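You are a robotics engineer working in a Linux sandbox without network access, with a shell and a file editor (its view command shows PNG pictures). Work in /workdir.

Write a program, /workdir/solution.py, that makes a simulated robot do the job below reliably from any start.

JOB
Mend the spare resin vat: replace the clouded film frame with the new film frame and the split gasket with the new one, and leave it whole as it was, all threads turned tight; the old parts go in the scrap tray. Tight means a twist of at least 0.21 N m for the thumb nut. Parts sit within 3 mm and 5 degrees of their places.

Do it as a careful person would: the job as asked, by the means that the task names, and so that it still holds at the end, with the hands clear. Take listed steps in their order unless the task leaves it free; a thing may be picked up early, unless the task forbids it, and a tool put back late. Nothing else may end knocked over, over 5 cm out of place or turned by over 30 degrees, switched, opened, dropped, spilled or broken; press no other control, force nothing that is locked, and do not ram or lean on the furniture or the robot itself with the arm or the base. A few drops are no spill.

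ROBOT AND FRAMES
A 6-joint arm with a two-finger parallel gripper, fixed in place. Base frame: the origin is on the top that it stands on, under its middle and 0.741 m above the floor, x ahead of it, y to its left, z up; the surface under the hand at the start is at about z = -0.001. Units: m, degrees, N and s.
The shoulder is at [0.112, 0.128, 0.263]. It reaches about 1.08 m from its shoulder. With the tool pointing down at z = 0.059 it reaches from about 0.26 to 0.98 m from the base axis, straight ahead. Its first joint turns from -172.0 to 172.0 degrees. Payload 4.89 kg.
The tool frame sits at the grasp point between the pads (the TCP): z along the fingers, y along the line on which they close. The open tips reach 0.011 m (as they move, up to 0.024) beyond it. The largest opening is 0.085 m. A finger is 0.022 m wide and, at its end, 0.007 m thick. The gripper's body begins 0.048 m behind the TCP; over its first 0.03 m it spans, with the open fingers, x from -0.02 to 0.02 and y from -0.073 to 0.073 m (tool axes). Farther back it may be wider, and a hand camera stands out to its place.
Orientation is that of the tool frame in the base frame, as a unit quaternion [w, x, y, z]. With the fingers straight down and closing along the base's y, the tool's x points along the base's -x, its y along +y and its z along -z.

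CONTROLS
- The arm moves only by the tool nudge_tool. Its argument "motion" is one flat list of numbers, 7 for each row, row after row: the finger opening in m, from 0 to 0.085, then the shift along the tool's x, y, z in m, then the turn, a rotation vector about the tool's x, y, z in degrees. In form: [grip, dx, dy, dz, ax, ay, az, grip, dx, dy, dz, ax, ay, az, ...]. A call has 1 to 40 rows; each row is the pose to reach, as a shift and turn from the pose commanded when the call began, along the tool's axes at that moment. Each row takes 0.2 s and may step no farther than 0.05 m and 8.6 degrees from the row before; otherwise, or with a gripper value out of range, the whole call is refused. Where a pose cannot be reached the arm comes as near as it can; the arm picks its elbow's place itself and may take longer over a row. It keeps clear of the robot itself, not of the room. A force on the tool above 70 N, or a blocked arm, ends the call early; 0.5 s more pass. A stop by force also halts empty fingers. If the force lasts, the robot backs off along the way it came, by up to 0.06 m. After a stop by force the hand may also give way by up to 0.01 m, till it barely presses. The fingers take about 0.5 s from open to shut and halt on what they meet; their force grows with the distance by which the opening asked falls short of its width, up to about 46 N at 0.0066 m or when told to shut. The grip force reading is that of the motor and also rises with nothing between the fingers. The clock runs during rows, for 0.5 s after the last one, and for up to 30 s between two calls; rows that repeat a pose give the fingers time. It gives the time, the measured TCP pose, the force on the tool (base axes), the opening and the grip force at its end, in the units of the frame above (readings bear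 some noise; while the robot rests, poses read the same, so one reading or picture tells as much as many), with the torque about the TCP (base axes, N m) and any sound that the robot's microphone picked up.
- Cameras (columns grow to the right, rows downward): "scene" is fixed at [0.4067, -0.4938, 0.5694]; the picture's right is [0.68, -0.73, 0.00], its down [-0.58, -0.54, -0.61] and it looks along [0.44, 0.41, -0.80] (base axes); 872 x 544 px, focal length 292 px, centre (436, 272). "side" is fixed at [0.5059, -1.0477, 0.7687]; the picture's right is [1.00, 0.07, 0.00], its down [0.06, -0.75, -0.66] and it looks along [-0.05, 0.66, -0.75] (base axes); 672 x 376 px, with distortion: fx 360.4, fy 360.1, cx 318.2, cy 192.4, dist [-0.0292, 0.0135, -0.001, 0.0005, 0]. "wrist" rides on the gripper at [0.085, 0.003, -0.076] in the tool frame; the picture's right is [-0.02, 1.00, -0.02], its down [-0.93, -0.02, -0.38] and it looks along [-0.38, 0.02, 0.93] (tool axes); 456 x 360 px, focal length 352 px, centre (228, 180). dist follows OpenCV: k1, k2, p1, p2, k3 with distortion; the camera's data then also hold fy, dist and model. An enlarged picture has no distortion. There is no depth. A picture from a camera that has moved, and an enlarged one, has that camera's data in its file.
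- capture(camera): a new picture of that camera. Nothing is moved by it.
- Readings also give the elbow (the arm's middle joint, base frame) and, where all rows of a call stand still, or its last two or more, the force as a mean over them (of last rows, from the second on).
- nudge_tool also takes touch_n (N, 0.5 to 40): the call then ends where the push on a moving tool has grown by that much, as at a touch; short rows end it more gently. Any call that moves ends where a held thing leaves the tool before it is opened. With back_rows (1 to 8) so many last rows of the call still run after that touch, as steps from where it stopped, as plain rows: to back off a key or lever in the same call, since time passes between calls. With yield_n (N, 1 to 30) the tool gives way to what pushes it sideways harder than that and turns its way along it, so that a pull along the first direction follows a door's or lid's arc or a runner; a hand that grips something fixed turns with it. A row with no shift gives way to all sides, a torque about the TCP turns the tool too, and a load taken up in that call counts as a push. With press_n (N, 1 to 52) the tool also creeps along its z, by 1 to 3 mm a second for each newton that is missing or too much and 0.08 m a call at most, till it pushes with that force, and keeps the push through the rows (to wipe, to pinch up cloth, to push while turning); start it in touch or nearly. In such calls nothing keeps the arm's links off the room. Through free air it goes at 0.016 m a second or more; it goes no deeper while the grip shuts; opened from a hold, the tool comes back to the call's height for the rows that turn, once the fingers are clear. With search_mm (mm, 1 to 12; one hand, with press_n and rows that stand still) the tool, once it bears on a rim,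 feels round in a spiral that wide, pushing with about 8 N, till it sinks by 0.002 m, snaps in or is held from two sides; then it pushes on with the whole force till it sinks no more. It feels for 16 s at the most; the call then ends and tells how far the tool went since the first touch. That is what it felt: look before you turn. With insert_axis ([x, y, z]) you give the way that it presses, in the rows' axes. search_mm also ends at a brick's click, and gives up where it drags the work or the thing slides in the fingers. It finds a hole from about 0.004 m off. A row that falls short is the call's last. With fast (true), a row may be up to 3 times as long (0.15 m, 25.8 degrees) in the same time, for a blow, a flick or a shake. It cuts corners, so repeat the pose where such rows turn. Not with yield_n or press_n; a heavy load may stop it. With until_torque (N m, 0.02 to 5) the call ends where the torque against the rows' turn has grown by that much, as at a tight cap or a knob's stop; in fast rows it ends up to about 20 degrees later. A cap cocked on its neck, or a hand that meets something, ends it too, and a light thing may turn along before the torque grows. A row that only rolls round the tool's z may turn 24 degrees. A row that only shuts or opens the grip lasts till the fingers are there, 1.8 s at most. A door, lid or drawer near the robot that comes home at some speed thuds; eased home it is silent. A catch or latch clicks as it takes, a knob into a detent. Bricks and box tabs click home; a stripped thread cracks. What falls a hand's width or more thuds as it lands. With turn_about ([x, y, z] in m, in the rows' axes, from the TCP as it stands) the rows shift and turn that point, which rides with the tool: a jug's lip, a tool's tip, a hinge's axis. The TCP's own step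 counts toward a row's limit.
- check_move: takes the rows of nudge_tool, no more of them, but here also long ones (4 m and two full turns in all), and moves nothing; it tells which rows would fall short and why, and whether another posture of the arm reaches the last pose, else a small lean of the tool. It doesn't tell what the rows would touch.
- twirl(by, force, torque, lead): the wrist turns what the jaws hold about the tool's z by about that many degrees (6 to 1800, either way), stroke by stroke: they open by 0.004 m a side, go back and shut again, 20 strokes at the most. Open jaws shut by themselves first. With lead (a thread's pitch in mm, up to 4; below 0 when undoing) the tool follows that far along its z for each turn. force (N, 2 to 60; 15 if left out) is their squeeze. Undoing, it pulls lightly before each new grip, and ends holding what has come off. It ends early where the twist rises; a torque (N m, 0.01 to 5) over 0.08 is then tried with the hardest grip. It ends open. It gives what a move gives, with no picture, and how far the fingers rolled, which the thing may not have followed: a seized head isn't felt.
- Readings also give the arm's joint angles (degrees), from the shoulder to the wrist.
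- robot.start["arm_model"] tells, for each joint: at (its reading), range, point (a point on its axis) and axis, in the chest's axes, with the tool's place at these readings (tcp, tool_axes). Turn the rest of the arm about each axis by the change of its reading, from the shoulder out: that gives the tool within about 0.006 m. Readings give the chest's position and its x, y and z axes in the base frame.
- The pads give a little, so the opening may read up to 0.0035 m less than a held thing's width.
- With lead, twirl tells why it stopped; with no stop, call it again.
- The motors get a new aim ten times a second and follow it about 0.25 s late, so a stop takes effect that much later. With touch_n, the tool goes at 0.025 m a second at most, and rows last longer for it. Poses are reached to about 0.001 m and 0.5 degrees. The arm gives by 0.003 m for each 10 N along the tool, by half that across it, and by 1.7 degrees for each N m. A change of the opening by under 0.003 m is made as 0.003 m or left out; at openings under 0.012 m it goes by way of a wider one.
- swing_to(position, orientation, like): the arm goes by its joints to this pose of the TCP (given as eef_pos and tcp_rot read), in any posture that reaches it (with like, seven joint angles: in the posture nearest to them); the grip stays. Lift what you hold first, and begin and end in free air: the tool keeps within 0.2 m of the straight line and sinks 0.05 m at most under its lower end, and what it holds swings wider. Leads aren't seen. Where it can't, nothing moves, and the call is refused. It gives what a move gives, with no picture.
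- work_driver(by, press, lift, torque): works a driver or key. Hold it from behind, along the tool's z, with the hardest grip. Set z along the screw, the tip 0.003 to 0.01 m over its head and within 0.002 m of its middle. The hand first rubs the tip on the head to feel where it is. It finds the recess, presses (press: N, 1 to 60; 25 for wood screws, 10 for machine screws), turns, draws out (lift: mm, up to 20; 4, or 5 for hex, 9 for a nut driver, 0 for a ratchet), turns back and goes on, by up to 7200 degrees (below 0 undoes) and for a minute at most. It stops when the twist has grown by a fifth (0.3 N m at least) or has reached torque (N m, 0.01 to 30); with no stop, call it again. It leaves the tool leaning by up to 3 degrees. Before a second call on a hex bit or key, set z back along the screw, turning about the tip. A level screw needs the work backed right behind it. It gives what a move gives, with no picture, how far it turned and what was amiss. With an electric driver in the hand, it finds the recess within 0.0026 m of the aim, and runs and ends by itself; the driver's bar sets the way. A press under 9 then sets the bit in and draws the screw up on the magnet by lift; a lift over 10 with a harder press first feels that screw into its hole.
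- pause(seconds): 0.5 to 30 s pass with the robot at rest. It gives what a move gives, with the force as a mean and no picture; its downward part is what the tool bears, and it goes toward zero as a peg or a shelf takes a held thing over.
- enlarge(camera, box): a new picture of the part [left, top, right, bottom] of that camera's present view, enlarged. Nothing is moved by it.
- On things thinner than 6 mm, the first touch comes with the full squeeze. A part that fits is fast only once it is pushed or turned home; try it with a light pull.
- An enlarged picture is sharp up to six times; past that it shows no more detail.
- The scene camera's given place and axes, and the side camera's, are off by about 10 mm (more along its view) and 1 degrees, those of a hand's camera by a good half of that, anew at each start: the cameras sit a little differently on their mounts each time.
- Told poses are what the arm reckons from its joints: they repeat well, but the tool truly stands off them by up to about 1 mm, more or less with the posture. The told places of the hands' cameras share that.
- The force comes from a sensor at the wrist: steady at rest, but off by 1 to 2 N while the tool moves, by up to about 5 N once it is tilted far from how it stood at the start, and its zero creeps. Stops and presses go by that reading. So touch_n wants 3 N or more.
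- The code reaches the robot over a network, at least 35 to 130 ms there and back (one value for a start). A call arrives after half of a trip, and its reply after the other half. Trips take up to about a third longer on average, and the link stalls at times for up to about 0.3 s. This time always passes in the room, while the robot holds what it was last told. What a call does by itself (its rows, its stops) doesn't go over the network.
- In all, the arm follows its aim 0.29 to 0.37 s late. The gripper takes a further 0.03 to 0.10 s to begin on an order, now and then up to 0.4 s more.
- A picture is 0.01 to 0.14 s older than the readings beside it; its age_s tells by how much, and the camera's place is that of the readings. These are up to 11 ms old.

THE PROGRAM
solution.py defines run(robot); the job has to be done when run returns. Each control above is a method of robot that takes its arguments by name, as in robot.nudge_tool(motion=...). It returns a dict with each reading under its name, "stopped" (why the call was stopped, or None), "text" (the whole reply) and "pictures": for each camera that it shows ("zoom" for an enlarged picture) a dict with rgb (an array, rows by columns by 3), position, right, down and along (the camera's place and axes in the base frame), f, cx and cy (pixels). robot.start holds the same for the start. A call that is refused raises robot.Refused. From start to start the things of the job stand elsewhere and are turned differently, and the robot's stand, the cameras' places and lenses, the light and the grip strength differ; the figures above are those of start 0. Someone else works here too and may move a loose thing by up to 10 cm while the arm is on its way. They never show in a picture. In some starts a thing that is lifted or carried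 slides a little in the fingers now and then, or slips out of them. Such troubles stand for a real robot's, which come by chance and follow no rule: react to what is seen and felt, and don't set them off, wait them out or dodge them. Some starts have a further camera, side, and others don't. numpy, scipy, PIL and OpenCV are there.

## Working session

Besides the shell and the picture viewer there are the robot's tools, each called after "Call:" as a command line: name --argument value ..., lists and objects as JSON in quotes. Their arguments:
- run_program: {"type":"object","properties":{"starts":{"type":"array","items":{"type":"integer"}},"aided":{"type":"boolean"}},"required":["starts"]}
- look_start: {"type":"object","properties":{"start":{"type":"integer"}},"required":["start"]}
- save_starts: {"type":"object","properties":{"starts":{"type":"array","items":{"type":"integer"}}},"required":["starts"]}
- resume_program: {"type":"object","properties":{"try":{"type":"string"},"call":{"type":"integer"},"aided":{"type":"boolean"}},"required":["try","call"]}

Start 0 reads:
clock: 0.0
eef_pos: [0.5565, -0.0571, 0.3427]
tcp_rot: [0.0, 0.0, 1.0, 0.0]
contact_force: [0.1, 0.3, -0.1]
wrist_torque: [-0.05, 0.01, -0.01]
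width: 0.0853
grip_force: 0.1
joint angles: [-22.1, 0.4, 0.0, 104.9, 105.3, 90.0, -22.1]
elbow: [0.066, 0.0049, 0.6881]
chest position: [-0.0001, 0.0001, 0.2632]
chest axes: [[1.0, 0.0003, 0.0], [-0.0003, 1.0, 0.0], [0.0, 0.0, 1.0]]
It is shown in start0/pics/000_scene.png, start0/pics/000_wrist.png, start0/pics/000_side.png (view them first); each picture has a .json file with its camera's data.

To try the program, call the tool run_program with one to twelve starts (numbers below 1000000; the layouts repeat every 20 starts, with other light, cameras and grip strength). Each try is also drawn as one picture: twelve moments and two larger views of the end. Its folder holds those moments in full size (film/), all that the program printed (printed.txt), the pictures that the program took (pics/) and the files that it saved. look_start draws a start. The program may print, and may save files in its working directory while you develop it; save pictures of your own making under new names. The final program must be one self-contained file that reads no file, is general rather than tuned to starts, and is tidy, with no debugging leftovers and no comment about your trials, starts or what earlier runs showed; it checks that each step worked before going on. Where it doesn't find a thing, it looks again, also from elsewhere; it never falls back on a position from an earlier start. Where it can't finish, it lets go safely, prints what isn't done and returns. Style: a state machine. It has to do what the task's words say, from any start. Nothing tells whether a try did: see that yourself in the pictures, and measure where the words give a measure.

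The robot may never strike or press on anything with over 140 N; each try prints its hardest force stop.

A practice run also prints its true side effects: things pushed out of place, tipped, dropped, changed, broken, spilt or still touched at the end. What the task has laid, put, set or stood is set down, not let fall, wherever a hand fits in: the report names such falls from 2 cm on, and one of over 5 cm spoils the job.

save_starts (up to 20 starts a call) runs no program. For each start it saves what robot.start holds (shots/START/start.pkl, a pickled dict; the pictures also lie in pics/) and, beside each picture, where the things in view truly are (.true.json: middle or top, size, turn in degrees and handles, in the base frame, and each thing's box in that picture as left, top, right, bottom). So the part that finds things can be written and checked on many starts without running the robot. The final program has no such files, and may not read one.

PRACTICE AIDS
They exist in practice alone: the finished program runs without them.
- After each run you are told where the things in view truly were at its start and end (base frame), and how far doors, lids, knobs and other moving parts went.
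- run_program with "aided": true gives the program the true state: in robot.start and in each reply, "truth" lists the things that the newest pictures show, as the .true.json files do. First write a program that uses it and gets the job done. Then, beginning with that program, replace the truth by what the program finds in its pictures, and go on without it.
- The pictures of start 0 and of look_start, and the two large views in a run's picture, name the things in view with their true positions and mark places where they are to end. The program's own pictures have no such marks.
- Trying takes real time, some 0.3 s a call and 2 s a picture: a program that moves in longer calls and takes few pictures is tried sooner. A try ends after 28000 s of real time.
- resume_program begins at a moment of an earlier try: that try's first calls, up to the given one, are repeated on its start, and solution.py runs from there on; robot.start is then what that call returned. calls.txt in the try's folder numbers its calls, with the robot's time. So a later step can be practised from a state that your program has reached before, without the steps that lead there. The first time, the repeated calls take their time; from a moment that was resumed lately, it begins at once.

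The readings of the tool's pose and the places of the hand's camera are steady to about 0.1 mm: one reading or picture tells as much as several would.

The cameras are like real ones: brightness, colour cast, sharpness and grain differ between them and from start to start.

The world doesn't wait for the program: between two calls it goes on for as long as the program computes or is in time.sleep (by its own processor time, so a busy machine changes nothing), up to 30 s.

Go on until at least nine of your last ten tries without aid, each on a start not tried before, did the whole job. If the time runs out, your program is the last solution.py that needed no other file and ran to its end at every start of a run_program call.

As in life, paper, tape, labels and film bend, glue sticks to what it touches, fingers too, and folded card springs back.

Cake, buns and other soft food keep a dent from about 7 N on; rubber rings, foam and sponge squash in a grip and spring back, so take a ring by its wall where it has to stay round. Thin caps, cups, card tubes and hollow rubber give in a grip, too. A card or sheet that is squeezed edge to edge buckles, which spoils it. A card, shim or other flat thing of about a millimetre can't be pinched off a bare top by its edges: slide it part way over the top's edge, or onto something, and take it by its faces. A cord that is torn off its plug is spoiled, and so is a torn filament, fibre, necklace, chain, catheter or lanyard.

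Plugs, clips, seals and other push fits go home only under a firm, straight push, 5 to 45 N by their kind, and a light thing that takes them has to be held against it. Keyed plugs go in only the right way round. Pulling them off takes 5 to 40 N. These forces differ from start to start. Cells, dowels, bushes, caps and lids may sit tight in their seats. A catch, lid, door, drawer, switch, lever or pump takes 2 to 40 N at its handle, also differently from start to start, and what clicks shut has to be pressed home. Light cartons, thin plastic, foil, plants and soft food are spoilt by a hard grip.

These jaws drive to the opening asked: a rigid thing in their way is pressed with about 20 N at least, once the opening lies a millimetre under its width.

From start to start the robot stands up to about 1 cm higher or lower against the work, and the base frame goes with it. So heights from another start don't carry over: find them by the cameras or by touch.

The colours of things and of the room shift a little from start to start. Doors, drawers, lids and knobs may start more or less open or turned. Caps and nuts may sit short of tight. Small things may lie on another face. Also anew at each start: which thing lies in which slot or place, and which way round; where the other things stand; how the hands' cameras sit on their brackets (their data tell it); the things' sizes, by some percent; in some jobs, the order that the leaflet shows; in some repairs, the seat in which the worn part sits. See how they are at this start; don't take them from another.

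```bash
cd /workdir; ls -laR . | head -50; cat start0/pics/*.json; nproc; free -g; python3 -c "import sys; print(sys.version)"; pip list 2>/dev/null
```

```text
.:
total 16
drwxr-xr-x  4 agent agent 4096 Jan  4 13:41 .
drwxr-xr-x 22 root  root  4096 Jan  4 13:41 ..
drwxr-xr-x  2 agent agent 4096 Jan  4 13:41 pics
drwxr-xr-x  3 agent agent 4096 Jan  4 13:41 start0

./pics:
total 8
drwxr-xr-x 2 agent agent 4096 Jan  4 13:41 .
drwxr-xr-x 4 agent agent 4096 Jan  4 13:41 ..

./start0:
total 12
drwxr-xr-x 3 agent agent 4096 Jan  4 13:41 .
drwxr-xr-x 4 agent agent 4096 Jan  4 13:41 ..
drwxr-xr-x 2 agent agent 4096 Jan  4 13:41 pics

./start0/pics:
total 1300
drwxr-xr-x 2 agent agent   4096 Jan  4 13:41 .
drwxr-xr-x 3 agent agent   4096 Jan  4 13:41 ..
-rw-r--r-- 1 agent agent    199 Jan  1  1970 000_scene.json
-rw-r--r-- 1 agent agent 675526 Jan  1  1970 000_scene.png
-rw-r--r-- 1 agent agent    276 Jan  1  1970 000_side.json
-rw-r--r-- 1 agent agent 402563 Jan  1  1970 000_side.png
-rw-r--r-- 1 agent agent    195 Jan  1  1970 000_wrist.json
-rw-r--r-- 1 agent agent 227464 Jan  1  1970 000_wrist.png
{"position": [0.4067, -0.4938, 0.5694], "right": [0.6819, -0.7314, 0.0], "down": [-0.5816, -0.5422, -0.6065], "along": [0.4436, 0.4136, -0.7951], "f": 291.7, "cx": 436.0, "cy": 272.0, "age_s": 0.052}{"position": [0.5059, -1.0477, 0.7687], "right": [0.9973, 0.0739, 0.0], "down": [0.0552, -0.7455, -0.6642], "along": [-0.0491, 0.6624, -0.7475], "f": 360.4, "cx": 318.2, "cy": 192.4, "fy": 360.1, "dist": [-0.0292, 0.0135, -0.001, 0.0005, 0], "model": "radial", "age_s": 0.038}{"position": [0.471, -0.0546, 0.4211], "right": [0.0169, 0.9996, 0.0231], "down": [0.926, -0.0244, 0.3769], "along": [0.3773, 0.015, -0.926], "f": 352.2, "cx": 228.0, "cy": 180.0, "age_s": 0.054}2
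               total        used        free      shared  buff/cache   available
Mem:               3           0           3           0           0           3
Swap:              0           0           0
3.13.15 (main, Aug  5 2026, 12:25:43) [GCC 15.3.0]
```

View /workdir/start0/pics/000_scene.png

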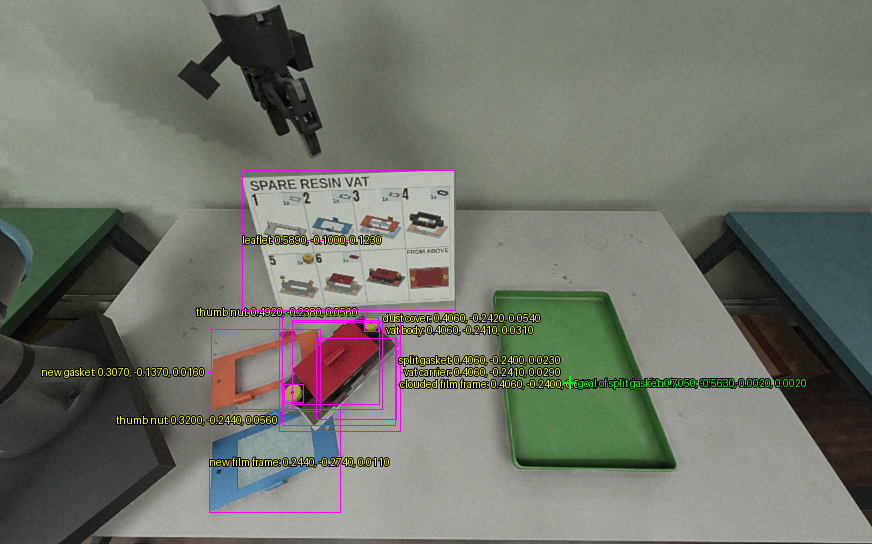

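View /workdir/start0/pics/000_wrist.png

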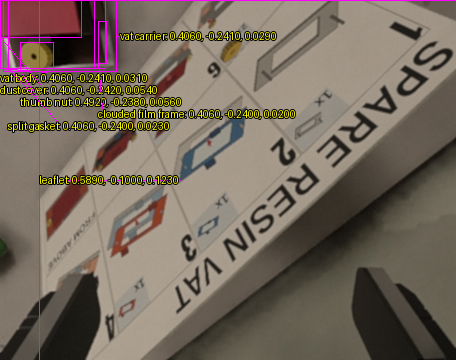

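View /workdir/start0/pics/000_side.png

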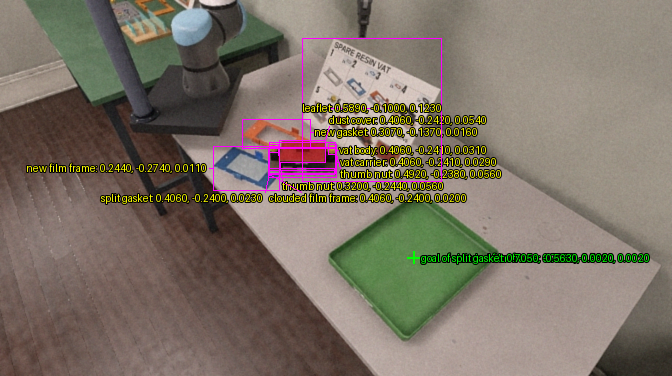

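Call:
save_starts --starts '[0,1,2,3,4,5,6,7,8,9,10,11,12,13,14,15,16,17,18,19]'

```text
shots/0: start.pkl, pics/000_scene.true.json, pics/000_wrist.true.json, pics/000_side.true.json
shots/1: start.pkl, pics/000_scene.true.json, pics/000_wrist.true.json, pics/000_side.true.json
shots/2: start.pkl, pics/000_scene.true.json, pics/000_wrist.true.json, pics/000_side.true.json
shots/3: start.pkl, pics/000_scene.true.json, pics/000_wrist.true.json, pics/000_side.true.json
shots/4: start.pkl, pics/000_scene.true.json, pics/000_wrist.true.json, pics/000_side.true.json
shots/5: start.pkl, pics/000_scene.true.json, pics/000_wrist.true.json, pics/000_side.true.json
shots/6: start.pkl, pics/000_scene.true.json, pics/000_wrist.true.json, pics/000_side.true.json
shots/7: start.pkl, pics/000_scene.true.json, pics/000_wrist.true.json, pics/000_side.true.json
shots/8: start.pkl, pics/000_scene.true.json, pics/000_wrist.true.json, pics/000_side.true.json
shots/9: start.pkl, pics/000_scene.true.json, pics/000_wrist.true.json, pics/000_side.true.json
shots/10: start.pkl, pics/000_scene.true.json, pics/000_wrist.true.json, pics/000_side.true.json
shots/11: start.pkl, pics/000_scene.true.json, pics/000_wrist.true.json, pics/000_side.true.json
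shots/12: start.pkl, pics/000_scene.true.json, pics/000_wrist.true.json, pics/000_side.true.json
shots/13: start.pkl, pics/000_scene.true.json, pics/000_wrist.true.json, pics/000_side.true.json
shots/14: start.pkl, pics/000_scene.true.json, pics/000_wrist.true.json, pics/000_side.true.json
shots/15: start.pkl, pics/000_scene.true.json, pics/000_wrist.true.json, pics/000_side.true.json
start 16: the simulator could not run this start; take another
shots/17: start.pkl, pics/000_scene.true.json, pics/000_wrist.true.json, pics/000_side.true.json
shots/18: start.pkl, pics/000_scene.true.json, pics/000_wrist.true.json, pics/000_side.true.json
shots/19: start.pkl, pics/000_scene.true.json, pics/000_wrist.true.json, pics/000_side.true.json
```

```bash
cd /workdir; ls shots/0 shots/0/pics; cat shots/0/pics/000_scene.true.json; echo; python3 -c "
import pickle
d=pickle.load(open('shots/0/start.pkl','rb'))
for k,v in d.items():
    if k=='pictures':
        for c,p in v.items(): print(c,{a:(b if a!='rgb' else b.shape) for a,b in p.items()})
    else: print(k,v)
"; python3 -c "
import cv2, scipy, numpy, PIL; print(cv2.__version__, scipy.__version__, numpy.__version__, PIL.__version__)"; python3 -c "import matplotlib"; python3 -c "import sklearn"; python3 -c "import torch"; which gcc cc g++
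```

```text
shots/0:
pics
start.pkl

shots/0/pics:
000_scene.json
000_scene.png
000_scene.true.json
000_side.json
000_side.png
000_side.true.json
000_wrist.json
000_wrist.png
000_wrist.true.json
{"time_s": 0.0, "things": [{"name": "vat carrier", "centre": [0.406, -0.241, 0.029], "size": [0.203, 0.116, 0.058], "yaw": 2.0, "tilt": 1, "foot_top_z": [-0.001, 0.06], "box": [279, 313, 400, 431]}, {"name": "new film frame", "centre": [0.244, -0.274, 0.011], "size": [0.196, 0.113, 0.02], "yaw": -25.0, "tilt": 1, "foot_top_z": [-0.001, 0.023], "box": [209, 409, 340, 512]}, {"name": "new gasket", "centre": [0.307, -0.137, 0.016], "size": [0.196, 0.113, 0.02], "yaw": -25.0, "tilt": 4, "foot_top_z": [-0.002, 0.034], "box": [211, 329, 320, 411]}, {"name": "vat body", "centre": [0.406, -0.241, 0.031], "size": [0.196, 0.089, 0.031], "yaw": 2.0, "tilt": 1, "foot_top_z": [0.015, 0.048], "box": [292, 322, 382, 409]}, {"name": "dust cover", "centre": [0.406, -0.242, 0.054], "size": [0.133, 0.087, 0.025], "yaw": 2.0, "tilt": 1, "foot_top_z": [0.04, 0.068], "box": [292, 320, 379, 404]}, {"name": "thumb nut", "centre": [0.32, -0.244, 0.056], "size": [0.025, 0.025, 0.018], "yaw": 2.0, "tilt": 1, "foot_top_z": [0.047, 0.065], "box": [284, 384, 303, 402]}, {"name": "thumb nut", "centre": [0.492, -0.238, 0.056], "size": [0.025, 0.025, 0.018], "yaw": -170.0, "tilt": 1, "foot_top_z": [0.047, 0.065], "box": [364, 317, 378, 331]}, {"name": "clouded film frame", "centre": [0.406, -0.24, 0.02], "size": [0.196, 0.113, 0.02], "yaw": 2.0, "tilt": 1, "foot_top_z": [0.009, 0.032], "box": [316, 338, 396, 419]}, {"name": "split gasket", "centre": [0.406, -0.24, 0.023], "size": [0.196, 0.113, 0.02], "yaw": 2.0, "tilt": 1, "foot_top_z": [0.011, 0.035], "box": [282, 315, 395, 425]}, {"name": "scrap tray", "top":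 [0.705, -0.563, 0.002], "size": [0.248, 0.324], "yaw": -48.0}, {"name": "leaflet", "centre": [0.589, -0.1, 0.123], "size": [0.395, 0.181, 0.249], "yaw": -43.0, "tilt": 0, "foot_top_z": [-0.001, 0.248], "box": [242, 170, 455, 310]}]}
stopped None
text clock: 0.0
eef_pos: [0.5565, -0.0571, 0.3427]
tcp_rot: [0.0, 0.0, 1.0, 0.0]
contact_force: [0.1, 0.3, -0.1]
wrist_torque: [-0.05, 0.01, -0.01]
width: 0.0853
grip_force: 0.1
joint angles: [-22.1, 0.4, 0.0, 104.9, 105.3, 90.0, -22.1]
elbow: [0.066, 0.0049, 0.6881]
chest position: [-0.0001, 0.0001, 0.2632]
chest axes: [[1.0, 0.0003, 0.0], [-0.0003, 1.0, 0.0], [0.0, 0.0, 1.0]]
clock 0.0
eef_pos [0.5565, -0.0571, 0.3427]
tcp_rot [0.0, 0.0, 1.0, 0.0]
contact_force [0.1, 0.3, -0.1]
wrist_torque [-0.05, 0.01, -0.01]
width 0.0853
grip_force 0.1
joint angles [-22.1, 0.4, 0.0, 104.9, 105.3, 90.0, -22.1]
elbow [0.066, 0.0049, 0.6881]
chest position [-0.0001, 0.0001, 0.2632]
chest axes [[1.0, 0.0003, 0.0], [-0.0003, 1.0, 0.0], [0.0, 0.0, 1.0]]
scene {'position': array([ 0.4067, -0.4938,  0.5694]), 'right': array([ 0.6819, -0.7314,  0.    ]), 'down': array([-0.5816, -0.5422, -0.6065]), 'along': array([ 0.4436,  0.4136, -0.7951]), 'f': 291.7, 'cx': 436.0, 'cy': 272.0, 'age_s': 0.052, 'rgb': (544, 872, 3)}
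wrist {'position': array([ 0.471 , -0.0546,  0.4211]), 'right': array([0.0169, 0.9996, 0.0231]), 'down': array([ 0.926 , -0.0244,  0.3769]), 'along': array([ 0.3773,  0.015 , -0.926 ]), 'f': 352.2, 'cx': 228.0, 'cy': 180.0, 'age_s': 0.054, 'rgb': (360, 456, 3)}
side {'position': array([ 0.5059, -1.0477,  0.7687]), 'right': array([0.9973, 0.0739, 0.    ]), 'down': array([ 0.0552, -0.7455, -0.6642]), 'along': array([-0.0491,  0.6624, -0.7475]), 'f': 360.4, 'cx': 318.2, 'cy': 192.4, 'fy': 360.1, 'dist': array([-0.0292,  0.0135, -0.001 ,  0.0005,  0.    ]), 'model': 'radial', 'age_s': 0.038, 'rgb': (376, 672, 3)}
arm_model {'at': [-22.14, 0.43, 0.0, 104.87, 105.32, 89.98, -22.15], 'range': [[-170.0, 170.0], [-95.0, 112.0], [0.0, 0.0], [2.0, 164.0], [-66.0, 273.0], [-170.0, 170.0], [-175.0, 175.0]], 'point': [[0.06, 0.0, 0.0], [0.112, 0.1278, 0.0], [0.112, 0.1278, 0.0], [0.0656, 0.0053, 0.425], [0.4158, -0.1372, 0.3216], [0.4637, -0.0195, 0.3216], [0.5563, -0.0572, 0.2216]], 'axis': [[0.0, 0.0, 1.0], [0.3768, 0.9263, 0.0], [0.0, 0.0, 0.0], [0.3768, 0.9263, 0.0], [-0.3768, -0.9263, 0.0], [-0.9263, 0.3768, -0.0005], [0.0005, 0.0001, -1.0]], 'slides': [False, False, False, False, False, False, False], 'tcp': [0.5564, -0.0572, 0.0796], 'tool_axes': [[-1.0, -0.0002, -0.0005], [-0.0002, 1.0, 0.0001], [0.0005, 0.0001, -1.0]]}
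4.12.0 1.16.1 2.3.5 12.3.0Traceback (most recent call last):
  File "<string>", line 1, in <module>
    import matplotlib
ModuleNotFoundError: No module named 'matplotlib'
Traceback (most recent call last):
  File "<string>", line 1, in <module>
    import sklearn
ModuleNotFoundError: No module named 'sklearn'
Traceback (most recent call last):
  File "<string>", line 1, in <module>
    import torch
ModuleNotFoundError: No module named 'torch'
which: no gcc in (/usr/local/sbin:/usr/local/bin:/usr/sbin:/usr/bin:/sbin:/bin)
which: no cc in (/usr/local/sbin:/usr/local/bin:/usr/sbin:/usr/bin:/sbin:/bin)
which: no g++ in (/usr/local/sbin:/usr/local/bin:/usr/sbin:/usr/bin:/sbin:/bin)
```

```bash
cd /workdir; mkdir -p tmp; python3 -c "
from PIL import Image, ImageDraw
import os
ss=[s for s in range(20) if os.path.exists(f'shots/{s}')]
for k in range(0,len(ss),6):
    im=Image.new('RGB',(872*2,544*3))
    for i,s in enumerate(ss[k:k+6]):
        a=Image.open(f'shots/{s}/pics/000_scene.png'); ImageDraw.Draw(a).text((10,10),str(s),fill='red',font_size=30)
        im.paste(a,((i%2)*872,(i//2)*544))
    im.save(f'tmp/m{k//6}.png')
"
```

```text
(no output)
```

View /workdir/tmp/m0.png

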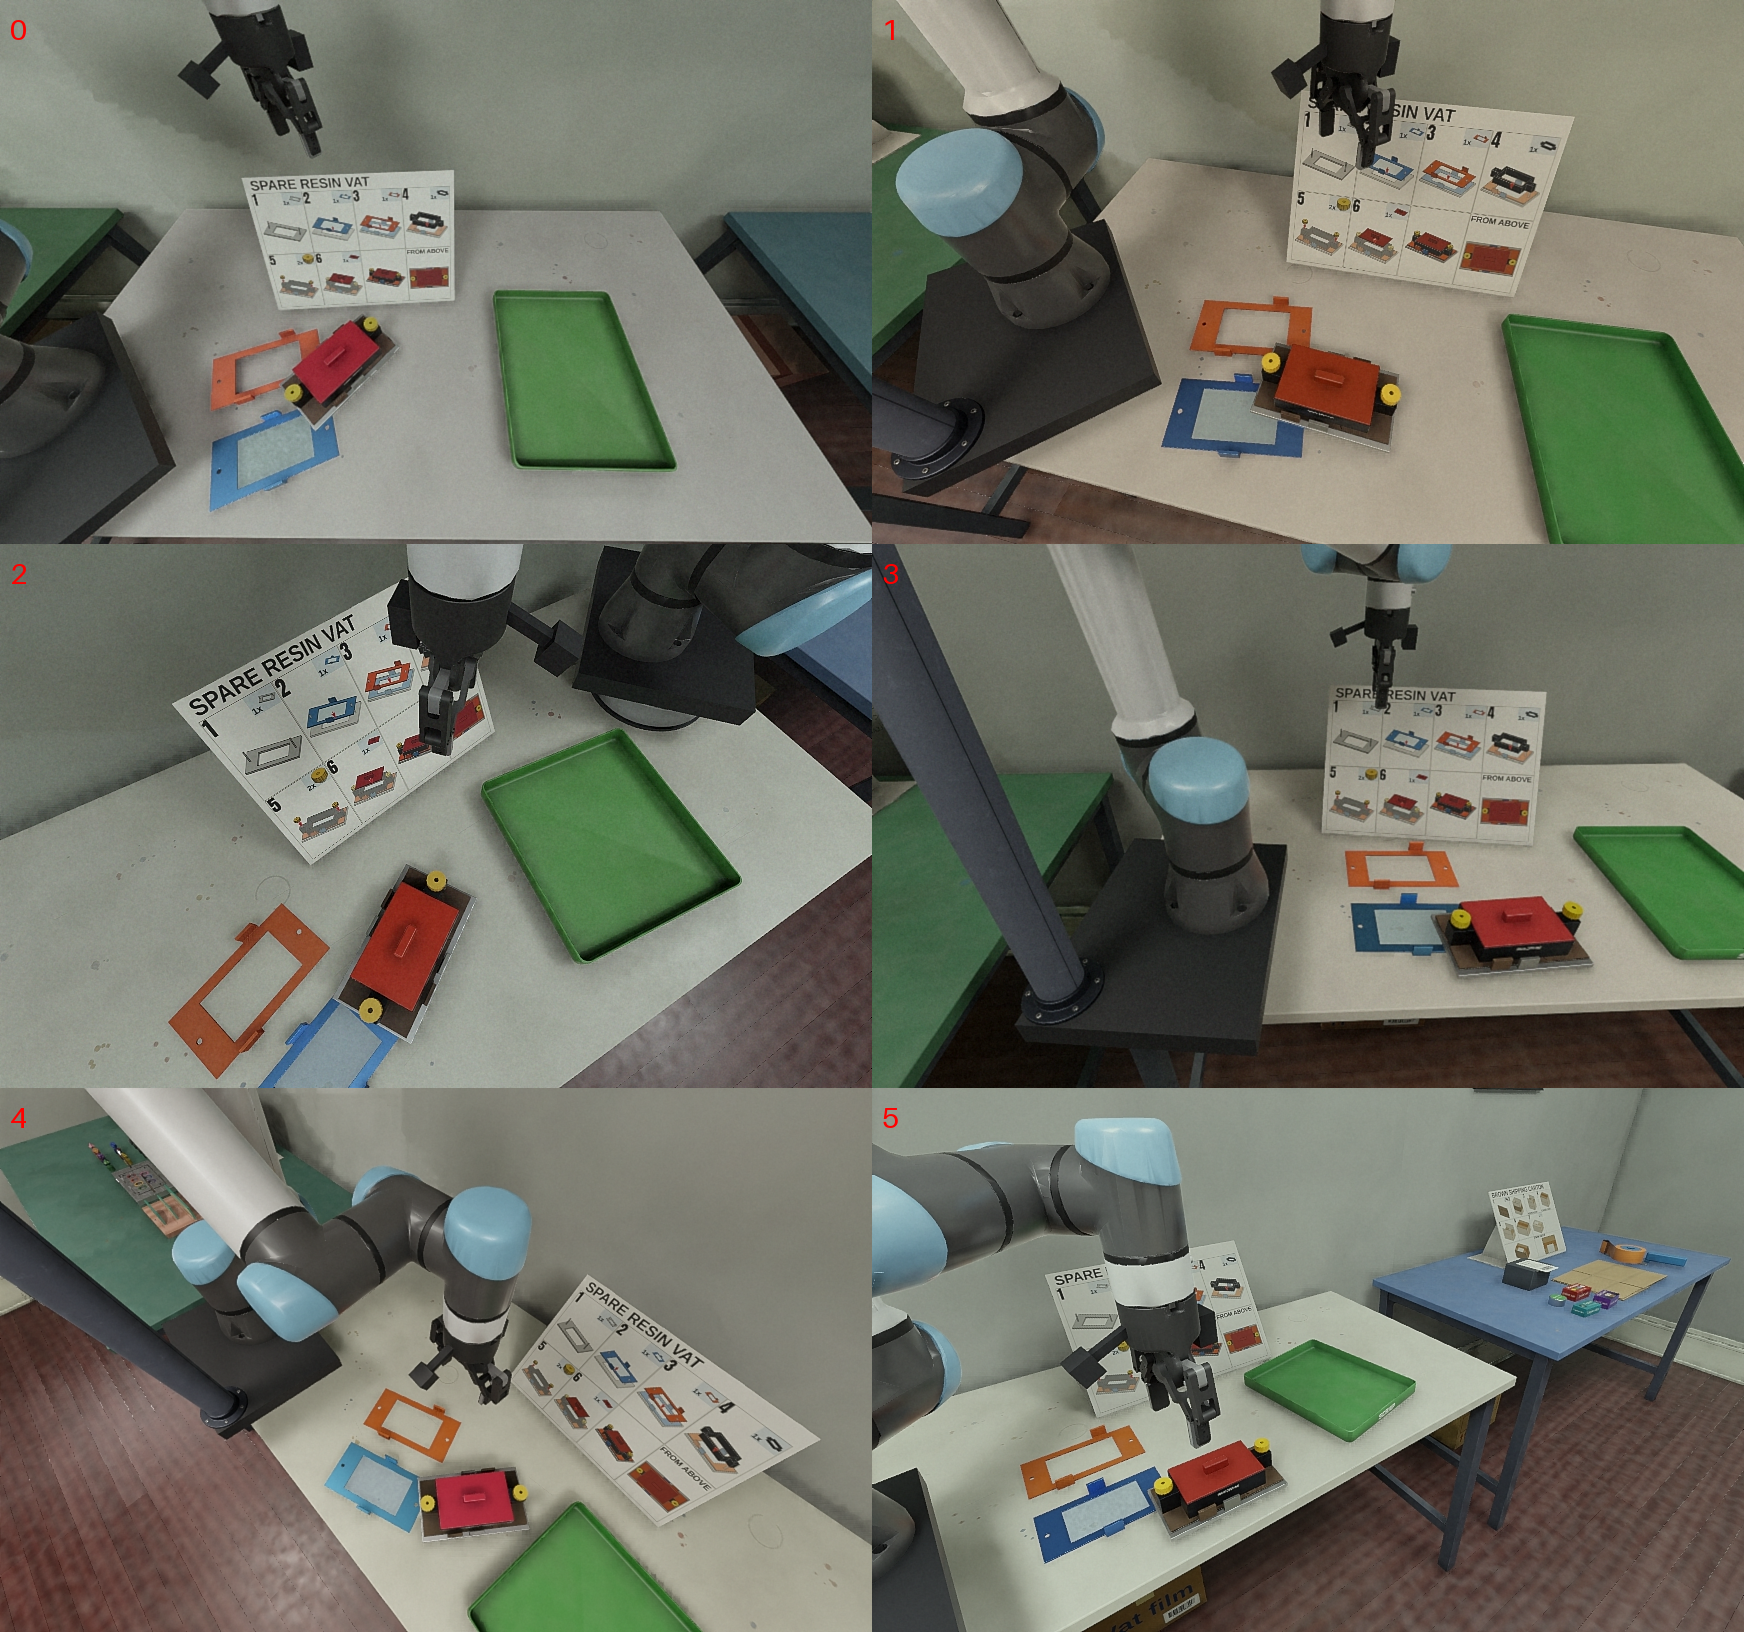

